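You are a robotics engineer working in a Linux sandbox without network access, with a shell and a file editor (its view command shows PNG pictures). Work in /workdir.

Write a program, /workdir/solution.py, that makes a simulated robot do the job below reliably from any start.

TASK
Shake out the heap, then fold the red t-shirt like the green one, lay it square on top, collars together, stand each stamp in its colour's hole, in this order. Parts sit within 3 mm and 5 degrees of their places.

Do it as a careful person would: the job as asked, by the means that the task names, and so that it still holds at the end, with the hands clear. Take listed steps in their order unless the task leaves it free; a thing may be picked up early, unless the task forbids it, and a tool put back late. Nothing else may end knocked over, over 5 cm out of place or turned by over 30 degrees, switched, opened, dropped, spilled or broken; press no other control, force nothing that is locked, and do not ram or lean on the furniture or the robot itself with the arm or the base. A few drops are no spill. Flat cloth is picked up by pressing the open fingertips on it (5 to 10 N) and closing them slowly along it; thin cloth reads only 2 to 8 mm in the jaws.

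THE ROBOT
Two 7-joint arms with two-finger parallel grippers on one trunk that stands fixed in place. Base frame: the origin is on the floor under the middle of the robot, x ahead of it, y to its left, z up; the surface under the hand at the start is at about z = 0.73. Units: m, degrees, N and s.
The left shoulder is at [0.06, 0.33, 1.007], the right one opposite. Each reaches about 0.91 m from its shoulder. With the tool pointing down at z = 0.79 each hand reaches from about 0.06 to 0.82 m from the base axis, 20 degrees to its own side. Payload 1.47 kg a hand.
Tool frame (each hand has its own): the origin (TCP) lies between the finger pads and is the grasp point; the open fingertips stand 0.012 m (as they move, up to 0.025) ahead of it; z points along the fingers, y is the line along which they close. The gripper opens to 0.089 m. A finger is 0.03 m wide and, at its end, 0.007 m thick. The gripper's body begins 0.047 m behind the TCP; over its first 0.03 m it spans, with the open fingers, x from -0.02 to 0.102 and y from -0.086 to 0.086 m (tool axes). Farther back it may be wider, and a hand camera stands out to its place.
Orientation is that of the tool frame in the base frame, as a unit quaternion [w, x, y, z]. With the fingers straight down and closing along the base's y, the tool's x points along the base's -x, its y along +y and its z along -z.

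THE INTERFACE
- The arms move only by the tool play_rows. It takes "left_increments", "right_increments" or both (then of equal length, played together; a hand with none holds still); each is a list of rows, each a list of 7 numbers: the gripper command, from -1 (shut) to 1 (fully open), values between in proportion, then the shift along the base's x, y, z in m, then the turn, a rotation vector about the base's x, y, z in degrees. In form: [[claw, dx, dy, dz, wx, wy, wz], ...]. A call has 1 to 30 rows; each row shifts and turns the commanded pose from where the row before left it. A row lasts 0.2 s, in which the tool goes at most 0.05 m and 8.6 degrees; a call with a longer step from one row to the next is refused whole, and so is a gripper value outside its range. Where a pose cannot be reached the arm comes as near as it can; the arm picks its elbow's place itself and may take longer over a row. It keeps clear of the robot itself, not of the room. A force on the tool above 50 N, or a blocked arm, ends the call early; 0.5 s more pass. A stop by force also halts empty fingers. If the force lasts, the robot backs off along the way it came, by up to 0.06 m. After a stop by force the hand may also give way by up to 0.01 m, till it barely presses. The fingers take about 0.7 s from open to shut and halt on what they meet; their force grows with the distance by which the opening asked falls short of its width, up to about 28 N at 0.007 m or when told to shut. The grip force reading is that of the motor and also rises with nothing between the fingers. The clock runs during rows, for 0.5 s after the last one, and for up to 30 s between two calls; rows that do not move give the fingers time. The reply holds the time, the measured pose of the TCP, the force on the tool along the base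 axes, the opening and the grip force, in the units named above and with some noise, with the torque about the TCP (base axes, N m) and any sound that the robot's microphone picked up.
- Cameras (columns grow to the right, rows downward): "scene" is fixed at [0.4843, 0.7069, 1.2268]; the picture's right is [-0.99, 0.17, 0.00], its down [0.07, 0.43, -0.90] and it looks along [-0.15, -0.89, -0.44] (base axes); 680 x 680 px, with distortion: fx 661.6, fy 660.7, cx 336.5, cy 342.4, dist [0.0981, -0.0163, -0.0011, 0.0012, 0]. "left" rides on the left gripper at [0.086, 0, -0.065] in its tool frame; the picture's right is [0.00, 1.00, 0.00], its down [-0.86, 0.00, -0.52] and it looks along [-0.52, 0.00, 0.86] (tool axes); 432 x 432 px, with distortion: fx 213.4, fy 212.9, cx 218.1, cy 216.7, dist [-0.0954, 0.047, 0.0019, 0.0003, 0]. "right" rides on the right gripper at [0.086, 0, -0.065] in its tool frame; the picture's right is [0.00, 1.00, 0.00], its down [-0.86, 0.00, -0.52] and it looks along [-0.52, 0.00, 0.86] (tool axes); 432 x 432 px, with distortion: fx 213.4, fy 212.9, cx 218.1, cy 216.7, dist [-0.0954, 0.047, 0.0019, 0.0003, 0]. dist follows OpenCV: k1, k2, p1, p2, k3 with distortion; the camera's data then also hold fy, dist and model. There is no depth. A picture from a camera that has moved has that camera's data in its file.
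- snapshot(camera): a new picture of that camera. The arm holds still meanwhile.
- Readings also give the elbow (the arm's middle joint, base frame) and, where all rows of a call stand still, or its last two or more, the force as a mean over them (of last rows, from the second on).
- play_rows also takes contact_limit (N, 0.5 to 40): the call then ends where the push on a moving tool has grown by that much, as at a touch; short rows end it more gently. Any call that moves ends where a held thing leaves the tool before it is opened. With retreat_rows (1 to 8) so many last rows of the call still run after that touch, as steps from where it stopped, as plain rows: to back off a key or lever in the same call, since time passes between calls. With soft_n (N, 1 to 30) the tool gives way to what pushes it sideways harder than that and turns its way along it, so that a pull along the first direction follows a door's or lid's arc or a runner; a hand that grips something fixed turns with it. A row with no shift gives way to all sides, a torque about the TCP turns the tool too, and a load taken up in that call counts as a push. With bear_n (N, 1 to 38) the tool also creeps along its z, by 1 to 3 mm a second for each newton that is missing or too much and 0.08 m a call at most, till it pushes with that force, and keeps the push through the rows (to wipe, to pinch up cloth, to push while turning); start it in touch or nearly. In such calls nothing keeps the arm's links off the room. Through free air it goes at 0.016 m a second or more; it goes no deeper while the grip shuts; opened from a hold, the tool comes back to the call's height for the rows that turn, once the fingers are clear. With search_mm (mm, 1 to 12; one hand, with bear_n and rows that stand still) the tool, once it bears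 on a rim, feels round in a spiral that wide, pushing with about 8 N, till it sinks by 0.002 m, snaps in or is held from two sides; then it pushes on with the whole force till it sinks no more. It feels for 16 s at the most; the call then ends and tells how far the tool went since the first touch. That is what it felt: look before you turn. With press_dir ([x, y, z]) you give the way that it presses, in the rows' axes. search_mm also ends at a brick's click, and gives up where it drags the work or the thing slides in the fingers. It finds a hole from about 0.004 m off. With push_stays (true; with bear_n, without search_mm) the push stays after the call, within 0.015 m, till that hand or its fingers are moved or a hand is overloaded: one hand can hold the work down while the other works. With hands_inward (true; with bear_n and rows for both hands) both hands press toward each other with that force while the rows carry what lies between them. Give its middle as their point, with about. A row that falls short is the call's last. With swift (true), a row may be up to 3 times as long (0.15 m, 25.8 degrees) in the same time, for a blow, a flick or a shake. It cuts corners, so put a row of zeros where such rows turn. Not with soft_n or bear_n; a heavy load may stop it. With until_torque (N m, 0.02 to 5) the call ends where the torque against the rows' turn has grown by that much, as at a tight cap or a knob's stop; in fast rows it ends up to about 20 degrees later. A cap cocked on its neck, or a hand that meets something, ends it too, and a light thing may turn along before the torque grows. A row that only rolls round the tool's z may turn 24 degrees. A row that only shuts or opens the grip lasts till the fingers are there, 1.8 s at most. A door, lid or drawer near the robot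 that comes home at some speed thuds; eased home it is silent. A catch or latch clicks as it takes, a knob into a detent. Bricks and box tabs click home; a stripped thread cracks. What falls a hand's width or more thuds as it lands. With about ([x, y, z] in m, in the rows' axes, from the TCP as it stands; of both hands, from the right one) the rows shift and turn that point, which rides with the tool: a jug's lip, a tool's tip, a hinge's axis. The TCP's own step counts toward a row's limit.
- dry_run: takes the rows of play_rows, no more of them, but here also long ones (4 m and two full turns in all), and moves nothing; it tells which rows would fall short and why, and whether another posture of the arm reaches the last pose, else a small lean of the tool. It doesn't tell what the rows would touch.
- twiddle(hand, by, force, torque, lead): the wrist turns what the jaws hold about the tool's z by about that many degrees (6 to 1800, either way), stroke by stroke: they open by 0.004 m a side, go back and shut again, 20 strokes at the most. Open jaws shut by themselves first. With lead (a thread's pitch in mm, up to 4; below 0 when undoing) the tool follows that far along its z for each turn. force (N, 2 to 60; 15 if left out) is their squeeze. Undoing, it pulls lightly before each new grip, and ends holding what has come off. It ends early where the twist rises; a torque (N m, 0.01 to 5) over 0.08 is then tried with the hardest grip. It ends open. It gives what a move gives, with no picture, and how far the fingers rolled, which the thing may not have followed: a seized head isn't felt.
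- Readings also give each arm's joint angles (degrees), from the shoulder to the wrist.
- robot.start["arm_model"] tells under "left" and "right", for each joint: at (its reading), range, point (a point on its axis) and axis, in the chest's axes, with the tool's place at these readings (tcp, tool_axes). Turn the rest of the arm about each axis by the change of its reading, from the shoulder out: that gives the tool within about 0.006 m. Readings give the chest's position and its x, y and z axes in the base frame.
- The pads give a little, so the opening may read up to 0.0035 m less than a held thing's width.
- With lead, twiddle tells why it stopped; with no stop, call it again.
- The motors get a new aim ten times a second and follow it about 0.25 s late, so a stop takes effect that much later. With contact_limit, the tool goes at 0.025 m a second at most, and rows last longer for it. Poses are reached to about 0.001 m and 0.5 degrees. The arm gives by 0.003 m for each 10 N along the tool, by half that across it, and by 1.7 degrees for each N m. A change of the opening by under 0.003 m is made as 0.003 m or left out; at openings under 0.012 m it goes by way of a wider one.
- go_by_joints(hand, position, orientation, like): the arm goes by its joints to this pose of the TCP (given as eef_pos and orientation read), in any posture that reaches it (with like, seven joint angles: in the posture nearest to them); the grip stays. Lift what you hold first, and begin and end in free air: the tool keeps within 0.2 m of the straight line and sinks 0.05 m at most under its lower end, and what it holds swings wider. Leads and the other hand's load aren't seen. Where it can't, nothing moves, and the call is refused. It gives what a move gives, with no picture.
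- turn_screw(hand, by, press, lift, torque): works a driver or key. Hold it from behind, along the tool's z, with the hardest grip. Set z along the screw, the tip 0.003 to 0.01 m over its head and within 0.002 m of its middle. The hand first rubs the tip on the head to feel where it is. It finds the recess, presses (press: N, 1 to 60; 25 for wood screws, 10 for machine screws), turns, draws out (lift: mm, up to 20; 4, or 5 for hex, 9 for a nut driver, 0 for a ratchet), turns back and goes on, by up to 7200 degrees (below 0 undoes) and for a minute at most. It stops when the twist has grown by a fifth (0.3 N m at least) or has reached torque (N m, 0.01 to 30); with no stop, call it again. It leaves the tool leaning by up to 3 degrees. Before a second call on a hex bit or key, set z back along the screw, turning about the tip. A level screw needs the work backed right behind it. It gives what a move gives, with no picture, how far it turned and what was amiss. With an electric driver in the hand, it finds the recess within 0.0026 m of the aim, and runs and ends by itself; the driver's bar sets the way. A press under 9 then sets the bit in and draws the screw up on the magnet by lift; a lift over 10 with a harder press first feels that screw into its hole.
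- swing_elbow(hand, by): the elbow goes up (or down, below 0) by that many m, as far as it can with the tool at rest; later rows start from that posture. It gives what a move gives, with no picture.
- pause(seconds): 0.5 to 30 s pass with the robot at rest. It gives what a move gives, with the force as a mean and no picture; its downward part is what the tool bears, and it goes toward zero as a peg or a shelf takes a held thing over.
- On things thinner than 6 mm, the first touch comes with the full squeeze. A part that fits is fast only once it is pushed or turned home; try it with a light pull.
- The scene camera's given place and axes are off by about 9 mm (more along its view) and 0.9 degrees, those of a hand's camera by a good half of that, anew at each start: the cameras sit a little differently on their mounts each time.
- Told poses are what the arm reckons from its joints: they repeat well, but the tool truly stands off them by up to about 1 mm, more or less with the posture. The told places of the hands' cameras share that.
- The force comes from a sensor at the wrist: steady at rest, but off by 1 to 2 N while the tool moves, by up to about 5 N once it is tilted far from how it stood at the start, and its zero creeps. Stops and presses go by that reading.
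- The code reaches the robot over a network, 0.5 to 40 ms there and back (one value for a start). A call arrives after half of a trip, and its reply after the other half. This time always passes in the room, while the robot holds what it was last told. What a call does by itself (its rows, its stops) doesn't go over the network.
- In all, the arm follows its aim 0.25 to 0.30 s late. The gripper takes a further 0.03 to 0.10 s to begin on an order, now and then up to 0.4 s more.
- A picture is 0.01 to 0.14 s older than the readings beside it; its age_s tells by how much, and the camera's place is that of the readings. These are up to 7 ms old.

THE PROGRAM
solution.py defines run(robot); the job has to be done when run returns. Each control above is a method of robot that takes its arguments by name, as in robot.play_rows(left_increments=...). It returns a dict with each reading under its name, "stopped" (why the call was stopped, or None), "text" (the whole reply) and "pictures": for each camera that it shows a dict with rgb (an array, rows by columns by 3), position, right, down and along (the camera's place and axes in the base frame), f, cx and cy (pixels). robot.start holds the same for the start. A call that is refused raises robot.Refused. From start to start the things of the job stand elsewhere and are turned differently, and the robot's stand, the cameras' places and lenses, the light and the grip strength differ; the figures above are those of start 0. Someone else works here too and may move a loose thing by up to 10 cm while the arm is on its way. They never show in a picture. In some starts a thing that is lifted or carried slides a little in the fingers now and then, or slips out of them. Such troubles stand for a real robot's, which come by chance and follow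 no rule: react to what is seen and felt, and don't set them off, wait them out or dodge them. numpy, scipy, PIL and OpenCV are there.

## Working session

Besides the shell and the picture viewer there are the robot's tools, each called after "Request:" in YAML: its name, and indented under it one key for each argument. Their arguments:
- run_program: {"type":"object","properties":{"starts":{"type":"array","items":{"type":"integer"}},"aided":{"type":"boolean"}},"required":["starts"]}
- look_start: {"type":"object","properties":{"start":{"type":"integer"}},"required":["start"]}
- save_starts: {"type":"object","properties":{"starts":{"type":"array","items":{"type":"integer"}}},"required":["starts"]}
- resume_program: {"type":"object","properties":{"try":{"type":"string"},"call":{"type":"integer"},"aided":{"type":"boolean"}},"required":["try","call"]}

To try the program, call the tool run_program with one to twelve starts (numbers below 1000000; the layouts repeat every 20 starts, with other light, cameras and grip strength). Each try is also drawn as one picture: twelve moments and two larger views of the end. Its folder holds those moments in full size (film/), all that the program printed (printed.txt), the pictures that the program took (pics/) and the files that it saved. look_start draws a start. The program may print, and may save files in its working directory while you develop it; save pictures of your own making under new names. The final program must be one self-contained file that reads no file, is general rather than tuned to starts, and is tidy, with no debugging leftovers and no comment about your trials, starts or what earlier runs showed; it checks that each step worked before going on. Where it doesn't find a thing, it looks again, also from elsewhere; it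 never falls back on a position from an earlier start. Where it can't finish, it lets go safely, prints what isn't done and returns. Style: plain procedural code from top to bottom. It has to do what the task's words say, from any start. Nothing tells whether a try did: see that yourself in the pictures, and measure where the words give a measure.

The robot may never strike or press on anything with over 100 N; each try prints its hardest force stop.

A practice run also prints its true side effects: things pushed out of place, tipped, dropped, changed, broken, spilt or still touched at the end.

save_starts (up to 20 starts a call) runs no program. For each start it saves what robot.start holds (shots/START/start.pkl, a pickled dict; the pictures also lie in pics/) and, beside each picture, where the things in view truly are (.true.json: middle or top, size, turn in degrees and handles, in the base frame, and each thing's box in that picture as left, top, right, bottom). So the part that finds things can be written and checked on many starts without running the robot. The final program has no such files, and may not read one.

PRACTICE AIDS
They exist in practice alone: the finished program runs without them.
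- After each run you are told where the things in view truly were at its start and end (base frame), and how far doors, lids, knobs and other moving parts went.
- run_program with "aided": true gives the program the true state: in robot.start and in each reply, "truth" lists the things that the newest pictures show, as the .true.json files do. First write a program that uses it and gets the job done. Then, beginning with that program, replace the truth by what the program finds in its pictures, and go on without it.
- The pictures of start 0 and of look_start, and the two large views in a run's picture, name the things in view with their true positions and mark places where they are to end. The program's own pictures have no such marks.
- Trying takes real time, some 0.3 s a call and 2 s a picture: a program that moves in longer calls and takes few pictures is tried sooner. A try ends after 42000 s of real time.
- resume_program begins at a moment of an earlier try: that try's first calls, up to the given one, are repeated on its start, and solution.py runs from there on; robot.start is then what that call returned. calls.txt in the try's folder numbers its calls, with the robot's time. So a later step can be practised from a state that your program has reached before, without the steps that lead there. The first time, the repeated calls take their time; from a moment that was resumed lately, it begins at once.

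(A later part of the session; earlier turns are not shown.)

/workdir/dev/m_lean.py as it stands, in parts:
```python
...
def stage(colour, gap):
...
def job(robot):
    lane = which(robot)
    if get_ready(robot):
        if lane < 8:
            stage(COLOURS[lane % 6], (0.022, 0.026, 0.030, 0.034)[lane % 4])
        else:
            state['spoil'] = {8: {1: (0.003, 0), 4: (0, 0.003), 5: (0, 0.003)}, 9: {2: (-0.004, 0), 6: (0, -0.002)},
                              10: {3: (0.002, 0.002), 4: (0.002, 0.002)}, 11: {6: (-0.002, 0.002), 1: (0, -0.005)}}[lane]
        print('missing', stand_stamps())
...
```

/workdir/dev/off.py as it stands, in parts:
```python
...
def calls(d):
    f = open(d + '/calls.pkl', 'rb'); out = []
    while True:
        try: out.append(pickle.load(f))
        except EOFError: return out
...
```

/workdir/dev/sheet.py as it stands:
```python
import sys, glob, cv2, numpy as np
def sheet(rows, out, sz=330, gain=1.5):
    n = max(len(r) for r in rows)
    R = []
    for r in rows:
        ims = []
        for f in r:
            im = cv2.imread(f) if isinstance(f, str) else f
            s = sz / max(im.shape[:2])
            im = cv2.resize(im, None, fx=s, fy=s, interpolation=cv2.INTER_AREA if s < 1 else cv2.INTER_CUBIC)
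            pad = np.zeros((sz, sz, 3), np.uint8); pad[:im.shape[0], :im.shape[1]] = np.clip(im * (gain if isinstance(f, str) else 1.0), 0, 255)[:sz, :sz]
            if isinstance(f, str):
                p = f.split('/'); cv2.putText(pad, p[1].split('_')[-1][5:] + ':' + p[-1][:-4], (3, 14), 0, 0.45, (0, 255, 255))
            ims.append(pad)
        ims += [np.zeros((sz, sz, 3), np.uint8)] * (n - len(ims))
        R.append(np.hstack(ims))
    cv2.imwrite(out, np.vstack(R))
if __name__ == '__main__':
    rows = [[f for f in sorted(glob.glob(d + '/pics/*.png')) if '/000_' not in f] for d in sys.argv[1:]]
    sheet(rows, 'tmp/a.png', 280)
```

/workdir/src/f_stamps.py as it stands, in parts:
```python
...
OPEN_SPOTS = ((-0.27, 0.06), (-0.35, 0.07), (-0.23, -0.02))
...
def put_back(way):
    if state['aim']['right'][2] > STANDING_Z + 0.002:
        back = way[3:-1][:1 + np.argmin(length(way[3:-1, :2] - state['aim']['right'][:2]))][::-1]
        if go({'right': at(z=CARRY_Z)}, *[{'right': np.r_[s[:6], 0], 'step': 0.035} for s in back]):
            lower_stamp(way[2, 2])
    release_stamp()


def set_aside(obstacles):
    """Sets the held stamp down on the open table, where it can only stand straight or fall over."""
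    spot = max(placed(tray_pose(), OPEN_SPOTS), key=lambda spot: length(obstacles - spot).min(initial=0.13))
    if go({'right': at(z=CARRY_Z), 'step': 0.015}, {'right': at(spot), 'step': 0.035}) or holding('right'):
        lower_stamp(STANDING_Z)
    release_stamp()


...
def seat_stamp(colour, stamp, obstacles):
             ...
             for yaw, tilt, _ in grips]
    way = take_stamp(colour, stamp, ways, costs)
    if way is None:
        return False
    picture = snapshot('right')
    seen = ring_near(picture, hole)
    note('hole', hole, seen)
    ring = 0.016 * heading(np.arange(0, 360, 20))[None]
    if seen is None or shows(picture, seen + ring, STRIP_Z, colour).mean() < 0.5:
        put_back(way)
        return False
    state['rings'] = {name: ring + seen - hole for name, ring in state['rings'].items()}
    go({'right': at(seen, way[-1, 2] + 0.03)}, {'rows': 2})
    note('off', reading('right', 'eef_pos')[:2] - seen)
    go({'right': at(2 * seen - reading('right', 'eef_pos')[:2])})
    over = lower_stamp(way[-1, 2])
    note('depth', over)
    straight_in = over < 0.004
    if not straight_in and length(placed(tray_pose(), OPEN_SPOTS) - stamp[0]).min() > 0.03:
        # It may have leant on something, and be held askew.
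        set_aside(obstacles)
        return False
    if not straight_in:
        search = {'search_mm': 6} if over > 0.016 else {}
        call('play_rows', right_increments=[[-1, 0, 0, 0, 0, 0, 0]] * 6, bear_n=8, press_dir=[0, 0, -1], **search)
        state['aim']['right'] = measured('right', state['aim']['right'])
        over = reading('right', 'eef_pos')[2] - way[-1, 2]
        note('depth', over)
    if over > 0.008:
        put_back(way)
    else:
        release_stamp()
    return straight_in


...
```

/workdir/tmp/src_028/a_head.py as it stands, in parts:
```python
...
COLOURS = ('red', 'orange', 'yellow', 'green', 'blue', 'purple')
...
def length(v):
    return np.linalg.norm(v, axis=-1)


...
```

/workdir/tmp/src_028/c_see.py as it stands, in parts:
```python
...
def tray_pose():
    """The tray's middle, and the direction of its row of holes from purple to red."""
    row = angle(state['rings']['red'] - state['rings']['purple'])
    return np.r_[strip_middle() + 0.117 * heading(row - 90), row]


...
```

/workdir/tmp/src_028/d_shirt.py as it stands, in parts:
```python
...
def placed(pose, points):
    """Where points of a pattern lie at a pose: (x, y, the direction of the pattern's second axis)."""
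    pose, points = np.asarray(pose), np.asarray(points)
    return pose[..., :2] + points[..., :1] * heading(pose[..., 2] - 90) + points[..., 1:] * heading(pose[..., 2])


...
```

View /workdir/tmp/b.png

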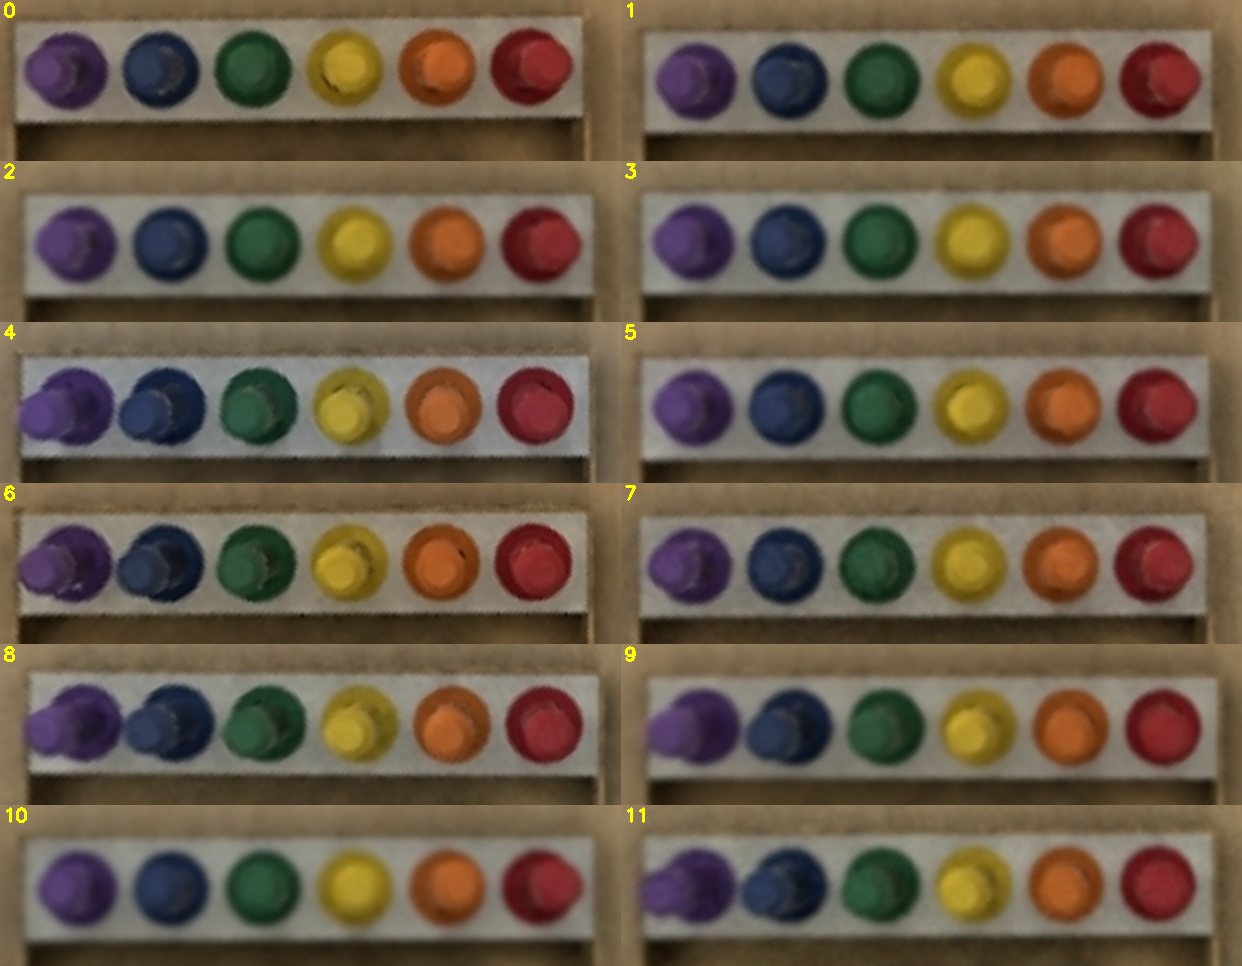

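```bash
cd /workdir && cat > tmp/g9.py <<'EOF'
import sys; sys.path.insert(0,'/workdir/dev')
from off import *
for n in range(12):
    cs=calls(f'runs/029_start{n}')
    last={}
    for i,c in enumerate(cs):
        for t in c[2].get('truth',[]):
            if 'stamp' in t['name']:
                k=t['name'].split()[0]; v=(np.array(t['centre']),t.get('tilt',0))
                if (n,k) in ((4,'red'),(6,'red')) and (k not in last or length(v[0]-last[k][0])>0.003 or abs(v[1]-last[k][1])>3):
                    print('   ',n,k,'#',i+1,c[0],v, c[2].get('right_eef_pos'))
                last[k]=v
    print(n,{k:v[1] for k,v in last.items()})
EOF
python3 tmp/g9.py
```

```text
0 {'red': 0, 'orange': 0, 'yellow': 0, 'green': 0, 'blue': 0, 'purple': 0}
1 {'red': 0, 'orange': 0, 'yellow': 0, 'green': 0, 'blue': 0, 'purple': 0}
2 {'red': 0, 'orange': 0, 'yellow': 0, 'green': 0, 'blue': 0, 'purple': 0}
3 {'red': 0, 'orange': 0, 'yellow': 0, 'green': 0, 'blue': 0, 'purple': 0}
    4 red # 1 play_rows (array([ 0.636, -0.302,  0.758]), 0) [0.433, -0.3129, 1.0462]
    4 red # 62 play_rows (array([ 0.681, -0.31 ,  0.742]), 88) [0.5325, -0.2844, 0.8597]
    4 red # 257 play_rows (array([0.504, 0.019, 0.844]), 90) [0.5059, 0.0224, 0.8604]
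    4 red # 258 play_rows (array([0.504, 0.019, 0.771]), 90) [0.5065, 0.022, 0.7872]
    4 red # 259 play_rows (array([0.504, 0.019, 0.741]), 90) [0.5066, 0.0223, 0.7571]
    4 red # 288 play_rows (array([ 0.33 , -0.01 ,  0.849]), 0) [0.3441, -0.0168, 0.8598]
    4 red # 289 play_rows (array([ 0.329, -0.009,  0.789]), 0) [0.3438, -0.0162, 0.799]
    4 red # 290 play_rows (array([ 0.33 , -0.01 ,  0.758]), 0) [0.344, -0.0174, 0.7684]
    4 red # 327 play_rows (array([ 0.48 , -0.13 ,  0.834]), 0) [0.479, -0.1303, 0.8602]
    4 red # 329 play_rows (array([ 0.481, -0.129,  0.79 ]), 0) [0.48, -0.1296, 0.816]
    4 red # 332 play_rows (array([ 0.48 , -0.129,  0.762]), 0) [0.4793, -0.1295, 0.7878]
4 {'red': 0, 'orange': 0, 'yellow': 0, 'green': 0, 'blue': 0, 'purple': 0}
5 {'red': 0, 'orange': 0, 'yellow': 0, 'green': 0, 'blue': 0, 'purple': 0}
    6 red # 1 play_rows (array([ 0.667, -0.193,  0.758]), 0) [0.4519, -0.3639, 1.0583]
    6 red # 62 play_rows (array([ 0.532, -0.154,  0.838]), 20) [0.5243, -0.1546, 0.8603]
    6 red # 63 play_rows (array([ 0.532, -0.154,  0.79 ]), 20) [0.5242, -0.1543, 0.8126]
    6 red # 64 play_rows (array([ 0.532, -0.154,  0.759]), 20) [0.5242, -0.1545, 0.7815]
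    6 red # 65 play_rows (array([ 0.523, -0.155,  0.757]), 40) [0.5242, -0.1545, 0.7815]
    6 red # 186 play_rows (array([ 0.485, -0.127,  0.834]), 42) [0.4814, -0.1274, 0.8599]
    6 red # 188 play_rows (array([ 0.523, -0.154,  0.835]), 42) [0.5192, -0.1546, 0.8606]
    6 red # 189 play_rows (array([ 0.524, -0.155,  0.786]), 42) [0.5199, -0.1548, 0.812]
    6 red # 190 play_rows (array([ 0.524, -0.155,  0.757]), 42) [0.5195, -0.1558, 0.7822]
    6 red # 214 play_rows (array([ 0.52 , -0.15 ,  0.759]), 34) [0.5108, -0.1552, 0.7827]
    6 red # 215 play_rows (array([ 0.49 , -0.127,  0.836]), 34) [0.479, -0.1273, 0.86]
    6 red # 217 play_rows (array([ 0.519, -0.149,  0.836]), 34) [0.5103, -0.1545, 0.8597]
    6 red # 218 play_rows (array([ 0.52 , -0.149,  0.788]), 34) [0.5104, -0.1549, 0.8117]
    6 red # 219 play_rows (array([ 0.52 , -0.149,  0.758]), 34) [0.5108, -0.1551, 0.7821]
    6 red # 220 play_rows (array([ 0.6  , -0.191,  0.741]), 90) [0.5103, -0.1553, 0.8601]
    6 red # 221 play_rows (array([ 0.68 , -0.217,  0.741]), 90) [0.5106, -0.1549, 0.8701]
    6 red # 222 go_by_joints (array([ 0.694, -0.222,  0.741]), 90) [0.5202, -0.2701, 1.1208]
    6 red # 244 play_rows (array([0.501, 0.023, 0.844]), 90) [0.503, 0.0258, 0.8597]
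    6 red # 245 play_rows (array([0.5  , 0.023, 0.771]), 90) [0.502, 0.0257, 0.7867]
    6 red # 246 play_rows (array([0.501, 0.022, 0.741]), 90) [0.5031, 0.0254, 0.7567]
    6 red # 275 play_rows (array([ 0.329, -0.008,  0.85 ]), 0) [0.3441, -0.015, 0.8595]
    6 red # 276 play_rows (array([ 0.328, -0.008,  0.79 ]), 0) [0.3435, -0.0153, 0.7988]
    6 red # 277 play_rows (array([ 0.328, -0.008,  0.758]), 0) [0.3433, -0.0155, 0.7673]
    6 red # 309 play_rows (array([ 0.479, -0.128,  0.836]), 0) [0.478, -0.1276, 0.8599]
    6 red # 311 play_rows (array([ 0.479, -0.127,  0.792]), 0) [0.4786, -0.1268, 0.816]
    6 red # 314 play_rows (array([ 0.479, -0.128,  0.762]), 0) [0.4783, -0.1278, 0.786]
6 {'red': 0, 'orange': 0, 'yellow': 0, 'green': 0, 'blue': 0, 'purple': 0}
7 {'red': 0, 'orange': 0, 'yellow': 0, 'green': 0, 'blue': 0, 'purple': 0}
8 {'red': 0, 'orange': 0, 'yellow': 0, 'green': 0, 'blue': 0, 'purple': 0}
9 {'red': 0, 'orange': 0, 'yellow': 0, 'green': 0, 'blue': 0, 'purple': 0}
10 {'red': 0, 'orange': 0, 'yellow': 0, 'green': 0, 'blue': 0, 'purple': 0}
11 {'red': 0, 'orange': 0, 'yellow': 0, 'green': 0, 'blue': 0, 'purple': 0}
```

```bash
cd /workdir && python3 - <<'EOF'
p='src/f_stamps.py'; s=open(p).read()
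s=s.replace(""".mean() < 0.5:
        put_back(way)
        return False""",""".mean() < 0.5:
        set_aside(obstacles)
        return False""",1)
s=s.replace("""    if not straight_in and length(placed(tray_pose(), OPEN_SPOTS) - stamp[0]).min() > 0.03:
        # It may have leant on something, and be held askew.
        set_aside(obstacles)
        return False
    if not straight_in:
""","""    # A stamp that leant on something is held askew, and must not be pressed onto the rim.
    stood_free = length(placed(tray_pose(), OPEN_SPOTS) - stamp[0]).min() < 0.03
    if not straight_in and (stood_free or over <= 0.008):
""",1)
s=s.replace("""    if over > 0.008:
        put_back(way)
""","""    if over > 0.008:
        set_aside(obstacles)
""",1)
open(p,'w').write(s)
p='dev/m_lean.py'; s=open(p).read()
s=s.replace("""        if lane < 8:
            stage(COLOURS[lane % 6], (0.022, 0.026, 0.030, 0.034)[lane % 4])""","""        if lane not in (8, 9, 10, 11):
            stage(COLOURS[lane % 6], (0.022, 0.026, 0.030, 0.034, 0.038)[lane % 4 if lane < 8 else lane % 5])""")
open(p,'w').write(s)
EOF
sed -n '/^def seat_stamp/,/^def stand_stamps/p' src/f_stamps.py; bash dev/build.sh dev/ids.py dev/m_lean.py
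```

```text
def seat_stamp(colour, stamp, obstacles):
    """Stands an upright stamp in its hole; tells whether it went straight in."""
    hole, row = state['rings'][colour], tray_pose()[2]
    grips = [(yaw, tilt, end) for yaw in range(0, 360, 15) for tilt in (0, -12, 12, -24, 24)
             for end in (row, row + 180)]
    ways = [stamp_way(stamp[0], STANDING_Z, yaw, tilt, 0.044, hole, STANDING_Z + 0.004, end, tilt)
            for yaw, tilt, end in grips]
    costs = [crowding(stamp[0], yaw, 0.036, obstacles) + hiding(stamp[0], yaw, obstacles) + 3e-5 * tilt ** 2
             for yaw, tilt, _ in grips]
    way = take_stamp(colour, stamp, ways, costs)
    if way is None:
        return False
    picture = snapshot('right')
    seen = ring_near(picture, hole)
    note('hole', hole, seen)
    ring = 0.016 * heading(np.arange(0, 360, 20))[None]
    if seen is None or shows(picture, seen + ring, STRIP_Z, colour).mean() < 0.5:
        set_aside(obstacles)
        return False
    state['rings'] = {name: ring + seen - hole for name, ring in state['rings'].items()}
    go({'right': at(seen, way[-1, 2] + 0.03)}, {'rows': 2})
    note('off', reading('right', 'eef_pos')[:2] - seen)
    go({'right': at(2 * seen - reading('right', 'eef_pos')[:2])})
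    over = lower_stamp(way[-1, 2])
    note('depth', over)
    straight_in = over < 0.004
    # A stamp that leant on something is held askew, and must not be pressed onto the rim.
    stood_free = length(placed(tray_pose(), OPEN_SPOTS) - stamp[0]).min() < 0.03
    if not straight_in and (stood_free or over <= 0.008):
        search = {'search_mm': 6} if over > 0.016 else {}
        call('play_rows', right_increments=[[-1, 0, 0, 0, 0, 0, 0]] * 6, bear_n=8, press_dir=[0, 0, -1], **search)
        state['aim']['right'] = measured('right', state['aim']['right'])
        over = reading('right', 'eef_pos')[2] - way[-1, 2]
        note('depth', over)
    if over > 0.008:
        set_aside(obstacles)
    else:
        release_stamp()
    return straight_in


def stand_stamps():
```

Request:
run_program:
  starts: [6,12,13,14,15,16,17,18,19,8,26,23]
  aided: true

```text
start 6: the program ran to its end; ended at 540 s after 330 calls; force stops 0; side effects: none; picture: runs/030_start6/film.png
truly, at the start (base frame, m): red t-shirt middle [0.413, 0.166, 0.758], its own corners (two of the hem, then the upper outer ends) [[0.356, 0.199, 0.732], [0.364, 0.107, 0.732], [0.387, 0.074, 0.731], [0.39, 0.256, 0.731]], the middle of its top edge [0.505, 0.122, 0.732], 20% lying open; red peg stamp middle [0.667, -0.193, 0.758], turned -106.0 degrees; orange peg stamp middle [0.581, -0.105, 0.758], turned -109.0 degrees; yellow peg stamp middle [0.623, -0.354, 0.758], turned -78.0 degrees; green peg stamp middle [0.642, -0.127, 0.758], turned -74.0 degrees; blue peg stamp middle [0.581, -0.297, 0.758], turned -112.0 degrees; purple peg stamp middle [0.543, -0.234, 0.758], turned -88.0 degrees; folded green t-shirt middle [0.367, -0.268, 0.744], turned -91.0 degrees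; gift tray middle [0.367, -0.245, 0.742], turned -90.0 degrees
truly, at the end (base frame, m): red t-shirt middle [0.413, 0.166, 0.758], its own corners (two of the hem, then the upper outer ends) [[0.356, 0.199, 0.732], [0.364, 0.107, 0.732], [0.387, 0.074, 0.731], [0.39, 0.256, 0.731]], the middle of its top edge [0.505, 0.122, 0.732], 20% lying open; red peg stamp middle [0.481, -0.126, 0.762], turned -148.0 degrees; orange peg stamp middle [0.434, -0.127, 0.762], turned -35.0 degrees; yellow peg stamp middle [0.389, -0.126, 0.762], turned -123.0 degrees; green peg stamp middle [0.342, -0.126, 0.762], turned 15.0 degrees; blue peg stamp middle [0.296, -0.126, 0.762], turned 173.0 degrees; purple peg stamp middle [0.251, -0.127, 0.762], turned -118.0 degrees; folded green t-shirt middle [0.366, -0.267, 0.744], turned -91.0 degrees; gift tray middle [0.366, -0.244, 0.742], turned -90.0 degrees
missing []

start 12: the program ran to its end; ended at 385 s after 238 calls; force stops 0; side effects: none; picture: runs/030_start12/film.png
truly, at the start (base frame, m): red t-shirt middle [0.43, 0.153, 0.758], its own corners (two of the hem, then the upper outer ends) [[0.484, 0.115, 0.732], [0.485, 0.207, 0.732], [0.465, 0.243, 0.731], [0.445, 0.061, 0.731]], the middle of its top edge [0.343, 0.205, 0.732], 20% lying open; red peg stamp middle [0.65, -0.224, 0.758], turned -119.0 degrees; orange peg stamp middle [0.603, -0.155, 0.758], turned -61.0 degrees; yellow peg stamp middle [0.683, -0.353, 0.758], turned -71.0 degrees; green peg stamp middle [0.547, -0.098, 0.758], turned -79.0 degrees; blue peg stamp middle [0.564, -0.372, 0.758], turned -112.0 degrees; purple peg stamp middle [0.645, -0.11, 0.758], turned -95.0 degrees; folded green t-shirt middle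 [0.367, -0.268, 0.744], turned -91.0 degrees; gift tray middle [0.367, -0.245, 0.742], turned -90.0 degrees
truly, at the end (base frame, m): red t-shirt middle [0.43, 0.153, 0.758], its own corners (two of the hem, then the upper outer ends) [[0.484, 0.115, 0.732], [0.485, 0.207, 0.732], [0.465, 0.243, 0.731], [0.445, 0.061, 0.731]], the middle of its top edge [0.343, 0.205, 0.732], 20% lying open; red peg stamp middle [0.431, 0.026, 0.741], turned 89.0 degrees; orange peg stamp middle [0.437, -0.126, 0.762], turned -61.0 degrees; yellow peg stamp middle [0.391, -0.126, 0.762], turned -41.0 degrees; green peg stamp middle [0.346, -0.127, 0.762], turned -19.0 degrees; blue peg stamp middle [0.299, -0.126, 0.762], turned -126.0 degrees; purple peg stamp middle [0.254, -0.126, 0.762], turned -155.0 degrees; folded green t-shirt middle [0.368, -0.267, 0.744], turned -92.0 degrees; gift tray middle [0.368, -0.244, 0.742], turned -90.0 degrees
missing ['red']

start 13: the program ran to its end; ended at 525 s after 332 calls; force stops 0; side effects: none; picture: runs/030_start13/film.png
truly, at the start (base frame, m): red t-shirt middle [0.438, -0.047, 0.757], its own corners (two of the hem, then the upper outer ends) [[0.448, -0.047, 0.731], [0.396, -0.02, 0.731], [0.361, -0.001, 0.732], [0.519, -0.09, 0.731]], the middle of its top edge [0.388, 0.048, 0.733], 25% lying open; red peg stamp middle [0.674, -0.532, 0.758], turned -102.0 degrees; orange peg stamp middle [0.596, -0.331, 0.758], turned -73.0 degrees; yellow peg stamp middle [0.571, -0.586, 0.758], turned -121.0 degrees; green peg stamp middle [0.662, -0.432, 0.758], turned -88.0 degrees; blue peg stamp middle [0.549, -0.486, 0.758], turned -53.0 degrees; purple peg stamp middle [0.597, -0.478, 0.758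], turned -76.0 degrees; folded green t-shirt middle [0.368, -0.468, 0.744], turned -91.0 degrees; gift tray middle [0.367, -0.445, 0.742], turned -90.0 degrees
truly, at the end (base frame, m): red t-shirt middle [0.437, -0.047, 0.757], its own corners (two of the hem, then the upper outer ends) [[0.448, -0.047, 0.731], [0.396, -0.02, 0.731], [0.361, -0.001, 0.732], [0.519, -0.09, 0.731]], the middle of its top edge [0.388, 0.048, 0.733], 24% lying open; red peg stamp middle [0.482, -0.327, 0.762], turned -162.0 degrees; orange peg stamp middle [0.436, -0.327, 0.762], turned -55.0 degrees; yellow peg stamp middle [0.39, -0.327, 0.762], turned 179.0 degrees; green peg stamp middle [0.344, -0.327, 0.762], turned -88.0 degrees; blue peg stamp middle [0.299, -0.328, 0.762], turned -52.0 degrees; purple peg stamp middle [0.253, -0.328, 0.762], turned -45.0 degrees; gift tray middle [0.367, -0.445, 0.742], turned -90.0 degrees
missing []

start 14: the program ran to its end; ended at 709 s after 462 calls; force stops 0; side effects: none; picture: runs/030_start14/film.png
truly, at the start (base frame, m): red t-shirt middle [0.414, 0.168, 0.758], its own corners (two of the hem, then the upper outer ends) [[0.362, 0.207, 0.732], [0.357, 0.115, 0.732], [0.376, 0.079, 0.731], [0.403, 0.26, 0.731]], the middle of its top edge [0.499, 0.112, 0.732], 21% lying open; red peg stamp middle [0.622, -0.221, 0.758], turned -123.0 degrees; orange peg stamp middle [0.651, -0.126, 0.758], turned -73.0 degrees; yellow peg stamp middle [0.631, -0.357, 0.758], turned -102.0 degrees; green peg stamp middle [0.585, -0.165, 0.758], turned -91.0 degrees; blue peg stamp middle [0.581, -0.357, 0.758], turned -114.0 degrees; purple peg stamp middle [0.619, -0.273, 0.758], turned -104.0 degrees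; folded green t-shirt middle [0.367, -0.268, 0.744], turned -91.0 degrees; gift tray middle [0.367, -0.245, 0.742], turned -90.0 degrees
truly, at the end (base frame, m): red t-shirt middle [0.414, 0.168, 0.758], its own corners (two of the hem, then the upper outer ends) [[0.362, 0.207, 0.732], [0.357, 0.115, 0.732], [0.376, 0.079, 0.731], [0.403, 0.26, 0.731]], the middle of its top edge [0.499, 0.112, 0.732], 21% lying open; red peg stamp middle [0.48, -0.133, 0.762], turned -104.0 degrees; orange peg stamp middle [0.435, -0.132, 0.762], turned 15.0 degrees; yellow peg stamp middle [0.389, -0.132, 0.762], turned -146.0 degrees; green peg stamp middle [0.344, -0.132, 0.762], turned -136.0 degrees; blue peg stamp middle [0.298, -0.131, 0.762], turned -130.0 degrees; purple peg stamp middle [0.25, -0.131, 0.762], turned -14.0 degrees; folded green t-shirt middle [0.366, -0.272, 0.744], turned -92.0 degrees; gift tray middle [0.365, -0.249, 0.742], turned -90.0 degrees
missing []

start 15: the program ran to its end; ended at 728 s after 452 calls; force stops 0; side effects: none; picture: runs/030_start15/film.png
truly, at the start (base frame, m): red t-shirt middle [0.415, 0.145, 0.757], its own corners (two of the hem, then the upper outer ends) [[0.414, 0.134, 0.731], [0.443, 0.186, 0.731], [0.463, 0.22, 0.732], [0.369, 0.065, 0.731]], the middle of its top edge [0.511, 0.191, 0.733], 24% lying open; red peg stamp middle [0.648, -0.192, 0.758], turned -68.0 degrees; orange peg stamp middle [0.576, -0.123, 0.758], turned -80.0 degrees; yellow peg stamp middle [0.612, -0.259, 0.758], turned -74.0 degrees; green peg stamp middle [0.601, -0.205, 0.758], turned -81.0 degrees; blue peg stamp middle [0.682, -0.266, 0.758], turned -51.0 degrees; purple peg stamp middle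 [0.651, -0.144, 0.758], turned -103.0 degrees; folded green t-shirt middle [0.367, -0.268, 0.744], turned -91.0 degrees; gift tray middle [0.367, -0.245, 0.742], turned -90.0 degrees
truly, at the end (base frame, m): red t-shirt middle [0.414, 0.145, 0.757], its own corners (two of the hem, then the upper outer ends) [[0.414, 0.134, 0.731], [0.443, 0.186, 0.731], [0.463, 0.22, 0.732], [0.369, 0.065, 0.731]], the middle of its top edge [0.511, 0.191, 0.733], 24% lying open; red peg stamp middle [0.483, -0.126, 0.762], turned -68.0 degrees; orange peg stamp middle [0.438, -0.126, 0.762], turned -65.0 degrees; yellow peg stamp middle [0.391, -0.126, 0.762], turned -8.0 degrees; green peg stamp middle [0.344, -0.126, 0.762], turned -80.0 degrees; blue peg stamp middle [0.3, -0.126, 0.762], turned -8.0 degrees; purple peg stamp middle [0.253, -0.126, 0.762], turned -163.0 degrees; folded green t-shirt middle [0.368, -0.267, 0.744], turned -91.0 degrees; gift tray middle [0.368, -0.244, 0.742], turned -90.0 degrees
missing []

start 16: the program ran to its end; ended at 459 s after 279 calls; force stops 0; side effects: none; picture: runs/030_start16/film.png
truly, at the start (base frame, m): red t-shirt middle [0.406, 0.164, 0.757], its own corners (two of the hem, then the upper outer ends) [[0.395, 0.162, 0.731], [0.451, 0.145, 0.731], [0.489, 0.132, 0.732], [0.318, 0.193, 0.731]], the middle of its top edge [0.47, 0.079, 0.733], 25% lying open; red peg stamp middle [0.65, -0.204, 0.758], turned -104.0 degrees; orange peg stamp middle [0.626, -0.124, 0.758], turned -82.0 degrees; yellow peg stamp middle [0.62, -0.386, 0.758], turned -102.0 degrees; green peg stamp middle [0.545, -0.171, 0.758], turned -102.0 degrees; blue peg stamp middle [0.649, -0.246, 0.758], turned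 -105.0 degrees; purple peg stamp middle [0.546, -0.091, 0.758], turned -64.0 degrees; folded green t-shirt middle [0.367, -0.268, 0.744], turned -91.0 degrees; gift tray middle [0.367, -0.245, 0.742], turned -90.0 degrees
truly, at the end (base frame, m): red t-shirt middle [0.406, 0.164, 0.757], its own corners (two of the hem, then the upper outer ends) [[0.395, 0.162, 0.731], [0.451, 0.145, 0.731], [0.489, 0.132, 0.732], [0.318, 0.193, 0.731]], the middle of its top edge [0.47, 0.079, 0.733], 25% lying open; red peg stamp middle [0.481, -0.124, 0.762], turned -103.0 degrees; orange peg stamp middle [0.435, -0.124, 0.762], turned -81.0 degrees; yellow peg stamp middle [0.388, -0.125, 0.762], turned -147.0 degrees; green peg stamp middle [0.343, -0.125, 0.762], turned -131.0 degrees; blue peg stamp middle [0.297, -0.125, 0.762], turned -9.0 degrees; purple peg stamp middle [0.251, -0.125, 0.762], turned -63.0 degrees; folded green t-shirt middle [0.367, -0.266, 0.744], turned -91.0 degrees; gift tray middle [0.366, -0.242, 0.742], turned -90.0 degrees
missing []

start 17: the program ran to its end; ended at 510 s after 318 calls; force stops 0; side effects: none; picture: runs/030_start17/film.png
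truly, at the start (base frame, m): red t-shirt middle [0.426, 0.144, 0.757], its own corners (two of the hem, then the upper outer ends) [[0.433, 0.135, 0.731], [0.421, 0.193, 0.731], [0.414, 0.232, 0.732], [0.442, 0.053, 0.731]], the middle of its top edge [0.47, 0.241, 0.733], 24% lying open; red peg stamp middle [0.604, -0.331, 0.758], turned -73.0 degrees; orange peg stamp middle [0.576, -0.109, 0.758], turned -80.0 degrees; yellow peg stamp middle [0.539, -0.425, 0.758], turned -106.0 degrees; green peg stamp middle [0.658, -0.153, 0.758], turned -85.0 degrees; blue peg stamp middle [0.65, -0.314, 0.758], turned -74.0 degrees; purple peg stamp middle [0.624, -0.099, 0.758], turned -59.0 degrees; gift tray middle [0.367, -0.245, 0.742], turned -90.0 degrees; folded green t-shirt middle [0.367, -0.268, 0.744], turned -91.0 degrees
truly, at the end (base frame, m): red t-shirt middle [0.427, 0.143, 0.757], its own corners (two of the hem, then the upper outer ends) [[0.433, 0.135, 0.731], [0.421, 0.193, 0.731], [0.414, 0.232, 0.732], [0.444, 0.046, 0.731]], the middle of its top edge [0.471, 0.241, 0.733], 25% lying open; red peg stamp middle [0.478, -0.125, 0.762], turned -43.0 degrees; orange peg stamp middle [0.432, -0.125, 0.762], turned -65.0 degrees; yellow peg stamp middle [0.386, -0.125, 0.762], turned -135.0 degrees; green peg stamp middle [0.34, -0.126, 0.762], turned -145.0 degrees; blue peg stamp middle [0.294, -0.126, 0.762], turned -120.0 degrees; purple peg stamp middle [0.248, -0.127, 0.762], turned 114.0 degrees; folded green t-shirt middle [0.365, -0.266, 0.744], turned -91.0 degrees; gift tray middle [0.364, -0.243, 0.742], turned -89.0 degrees
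missing []

start 18: the program ran to its end; ended at 665 s after 409 calls; force stops 0; side effects: none; picture: runs/030_start18/film.png
truly, at the start (base frame, m): red t-shirt middle [0.426, 0.15, 0.758], its own corners (two of the hem, then the upper outer ends) [[0.459, 0.093, 0.732], [0.499, 0.176, 0.732], [0.496, 0.217, 0.731], [0.401, 0.061, 0.731]], the middle of its top edge [0.369, 0.235, 0.732], 20% lying open; red peg stamp middle [0.678, -0.279, 0.758], turned -129.0 degrees; orange peg stamp middle [0.626, -0.157, 0.758], turned -128.0 degrees; yellow peg stamp middle [0.621, -0.348, 0.758], turned -96.0 degrees; green peg stamp middle [0.57, -0.12, 0.758], turned -58.0 degrees; blue peg stamp middle [0.682, -0.19, 0.758], turned -84.0 degrees; purple peg stamp middle [0.635, -0.095, 0.758], turned -75.0 degrees; folded green t-shirt middle [0.367, -0.268, 0.744], turned -91.0 degrees; gift tray middle [0.367, -0.245, 0.742], turned -90.0 degrees
truly, at the end (base frame, m): red t-shirt middle [0.428, 0.157, 0.754], its own corners (two of the hem, then the upper outer ends) [[0.466, 0.107, 0.731], [0.502, 0.189, 0.733], [0.492, 0.226, 0.731], [0.403, 0.061, 0.731]], the middle of its top edge [0.366, 0.238, 0.732], 21% lying open; red peg stamp middle [0.441, 0.108, 0.761], turned -108.0 degrees; orange peg stamp middle [0.436, -0.125, 0.762], turned -127.0 degrees; yellow peg stamp middle [0.389, -0.125, 0.762], turned -143.0 degrees; green peg stamp middle [0.344, -0.125, 0.762], turned -103.0 degrees; blue peg stamp middle [0.299, -0.126, 0.762], turned 10.0 degrees; purple peg stamp middle [0.252, -0.125, 0.762], turned -136.0 degrees; folded green t-shirt middle [0.367, -0.266, 0.744], turned -91.0 degrees; gift tray middle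 [0.367, -0.243, 0.742], turned -90.0 degrees
missing ['red']

start 19: the program ran to its end; ended at 504 s after 316 calls; force stops 0; side effects: none; picture: runs/030_start19/film.png
truly, at the start (base frame, m): red t-shirt middle [0.432, 0.155, 0.758], its own corners (two of the hem, then the upper outer ends) [[0.492, 0.131, 0.732], [0.472, 0.22, 0.732], [0.445, 0.25, 0.731], [0.467, 0.069, 0.731]], the middle of its top edge [0.334, 0.186, 0.732], 20% lying open; red peg stamp middle [0.616, -0.171, 0.758], turned -65.0 degrees; orange peg stamp middle [0.682, -0.13, 0.758], turned -63.0 degrees; yellow peg stamp middle [0.672, -0.262, 0.758], turned -113.0 degrees; green peg stamp middle [0.605, -0.237, 0.758], turned -114.0 degrees; blue peg stamp middle [0.676, -0.333, 0.758], turned -89.0 degrees; purple peg stamp middle [0.54, -0.176, 0.758], turned -93.0 degrees; folded green t-shirt middle [0.367, -0.268, 0.744], turned -91.0 degrees; gift tray middle [0.367, -0.245, 0.742], turned -90.0 degrees
truly, at the end (base frame, m): red t-shirt middle [0.431, 0.155, 0.758], its own corners (two of the hem, then the upper outer ends) [[0.492, 0.131, 0.732], [0.472, 0.22, 0.732], [0.445, 0.25, 0.731], [0.467, 0.069, 0.731]], the middle of its top edge [0.334, 0.186, 0.732], 20% lying open; red peg stamp middle [0.486, -0.13, 0.762], turned -51.0 degrees; orange peg stamp middle [0.439, -0.13, 0.762], turned -12.0 degrees; yellow peg stamp middle [0.394, -0.13, 0.762], turned -83.0 degrees; green peg stamp middle [0.348, -0.129, 0.762], turned -54.0 degrees; blue peg stamp middle [0.301, -0.129, 0.762], turned -133.0 degrees; purple peg stamp middle [0.256, -0.128, 0.762], turned 132.0 degrees; folded green t-shirt middle [0.37, -0.269, 0.744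], turned -92.0 degrees; gift tray middle [0.369, -0.246, 0.742], turned -90.0 degrees
missing []

start 8: the program ran to its end; ended at 598 s after 363 calls; force stops 0; side effects: none; picture: runs/030_start8/film.png
truly, at the start (base frame, m): red t-shirt middle [0.416, 0.151, 0.758], its own corners (two of the hem, then the upper outer ends) [[0.384, 0.094, 0.732], [0.475, 0.103, 0.732], [0.509, 0.126, 0.731], [0.326, 0.127, 0.731]], the middle of its top edge [0.459, 0.244, 0.732], 20% lying open; red peg stamp middle [0.597, -0.263, 0.758], turned -87.0 degrees; orange peg stamp middle [0.609, -0.105, 0.758], turned -119.0 degrees; yellow peg stamp middle [0.623, -0.386, 0.758], turned -82.0 degrees; green peg stamp middle [0.667, -0.226, 0.758], turned -109.0 degrees; blue peg stamp middle [0.558, -0.274, 0.758], turned -92.0 degrees; purple peg stamp middle [0.567, -0.17, 0.758], turned -63.0 degrees; folded green t-shirt middle [0.367, -0.268, 0.744], turned -91.0 degrees; gift tray middle [0.367, -0.245, 0.742], turned -90.0 degrees
truly, at the end (base frame, m): red t-shirt middle [0.416, 0.151, 0.758], its own corners (two of the hem, then the upper outer ends) [[0.384, 0.094, 0.732], [0.475, 0.103, 0.732], [0.509, 0.126, 0.731], [0.326, 0.127, 0.731]], the middle of its top edge [0.459, 0.244, 0.732], 20% lying open; red peg stamp middle [0.484, -0.129, 0.762], turned -132.0 degrees; orange peg stamp middle [0.437, -0.128, 0.762], turned 51.0 degrees; yellow peg stamp middle [0.391, -0.128, 0.762], turned -52.0 degrees; green peg stamp middle [0.346, -0.126, 0.762], turned -169.0 degrees; blue peg stamp middle [0.3, -0.126, 0.762], turned -61.0 degrees; purple peg stamp middle [0.254, -0.127, 0.762], turned -138.0 degrees; folded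 green t-shirt middle [0.368, -0.268, 0.744], turned -92.0 degrees; gift tray middle [0.368, -0.244, 0.742], turned -91.0 degrees
missing []

start 26: the program ran to its end; ended at 541 s after 334 calls; force stops 0; side effects: none; picture: runs/030_start26/film.png
truly, at the start (base frame, m): red t-shirt middle [0.413, 0.166, 0.758], its own corners (two of the hem, then the upper outer ends) [[0.356, 0.199, 0.732], [0.364, 0.107, 0.732], [0.387, 0.074, 0.731], [0.39, 0.256, 0.731]], the middle of its top edge [0.505, 0.122, 0.732], 20% lying open; red peg stamp middle [0.667, -0.193, 0.758], turned -106.0 degrees; orange peg stamp middle [0.581, -0.105, 0.758], turned -109.0 degrees; yellow peg stamp middle [0.623, -0.354, 0.758], turned -78.0 degrees; green peg stamp middle [0.642, -0.127, 0.758], turned -74.0 degrees; blue peg stamp middle [0.581, -0.297, 0.758], turned -112.0 degrees; purple peg stamp middle [0.543, -0.234, 0.758], turned -88.0 degrees; folded green t-shirt middle [0.367, -0.268, 0.744], turned -91.0 degrees; gift tray middle [0.367, -0.245, 0.742], turned -90.0 degrees
truly, at the end (base frame, m): red t-shirt middle [0.413, 0.166, 0.758], its own corners (two of the hem, then the upper outer ends) [[0.356, 0.199, 0.732], [0.364, 0.107, 0.732], [0.387, 0.074, 0.731], [0.39, 0.256, 0.731]], the middle of its top edge [0.505, 0.122, 0.732], 20% lying open; red peg stamp middle [0.481, -0.123, 0.762], turned -148.0 degrees; orange peg stamp middle [0.436, -0.123, 0.762], turned -109.0 degrees; yellow peg stamp middle [0.389, -0.123, 0.762], turned -123.0 degrees; green peg stamp middle [0.343, -0.123, 0.762], turned 45.0 degrees; blue peg stamp middle [0.297, -0.123, 0.762], turned 172.0 degrees; purple peg stamp middle [0.251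, -0.123, 0.762], turned -118.0 degrees; folded green t-shirt middle [0.367, -0.264, 0.744], turned -91.0 degrees; gift tray middle [0.366, -0.24, 0.742], turned -90.0 degrees
missing []

start 23: the program ran to its end; ended at 394 s after 238 calls; force stops 0; side effects: none; picture: runs/030_start23/film.png
truly, at the start (base frame, m): red t-shirt middle [0.426, 0.15, 0.758], its own corners (two of the hem, then the upper outer ends) [[0.455, 0.091, 0.732], [0.5, 0.171, 0.732], [0.499, 0.212, 0.731], [0.394, 0.062, 0.731]], the middle of its top edge [0.374, 0.238, 0.732], 20% lying open; red peg stamp middle [0.61, -0.21, 0.758], turned -121.0 degrees; orange peg stamp middle [0.632, -0.151, 0.758], turned -101.0 degrees; yellow peg stamp middle [0.666, -0.366, 0.758], turned -96.0 degrees; green peg stamp middle [0.634, -0.105, 0.758], turned -56.0 degrees; blue peg stamp middle [0.66, -0.217, 0.758], turned -57.0 degrees; purple peg stamp middle [0.55, -0.267, 0.758], turned -120.0 degrees; folded green t-shirt middle [0.367, -0.268, 0.744], turned -91.0 degrees; gift tray middle [0.367, -0.245, 0.742], turned -90.0 degrees
truly, at the end (base frame, m): red t-shirt middle [0.426, 0.15, 0.758], its own corners (two of the hem, then the upper outer ends) [[0.455, 0.091, 0.732], [0.5, 0.171, 0.732], [0.499, 0.212, 0.731], [0.394, 0.062, 0.731]], the middle of its top edge [0.374, 0.238, 0.732], 20% lying open; red peg stamp middle [0.481, -0.126, 0.762], turned -91.0 degrees; orange peg stamp middle [0.435, -0.127, 0.762], turned -101.0 degrees; yellow peg stamp middle [0.389, -0.126, 0.762], turned -170.0 degrees; green peg stamp middle [0.343, -0.127, 0.762], turned 5.0 degrees; blue peg stamp middle [0.298, -0.127, 0.762], turned -11.0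 degrees; purple peg stamp middle [0.251, -0.127, 0.762], turned -134.0 degrees; folded green t-shirt middle [0.367, -0.267, 0.744], turned -91.0 degrees; gift tray middle [0.367, -0.244, 0.742], turned -90.0 degrees
missing []
```

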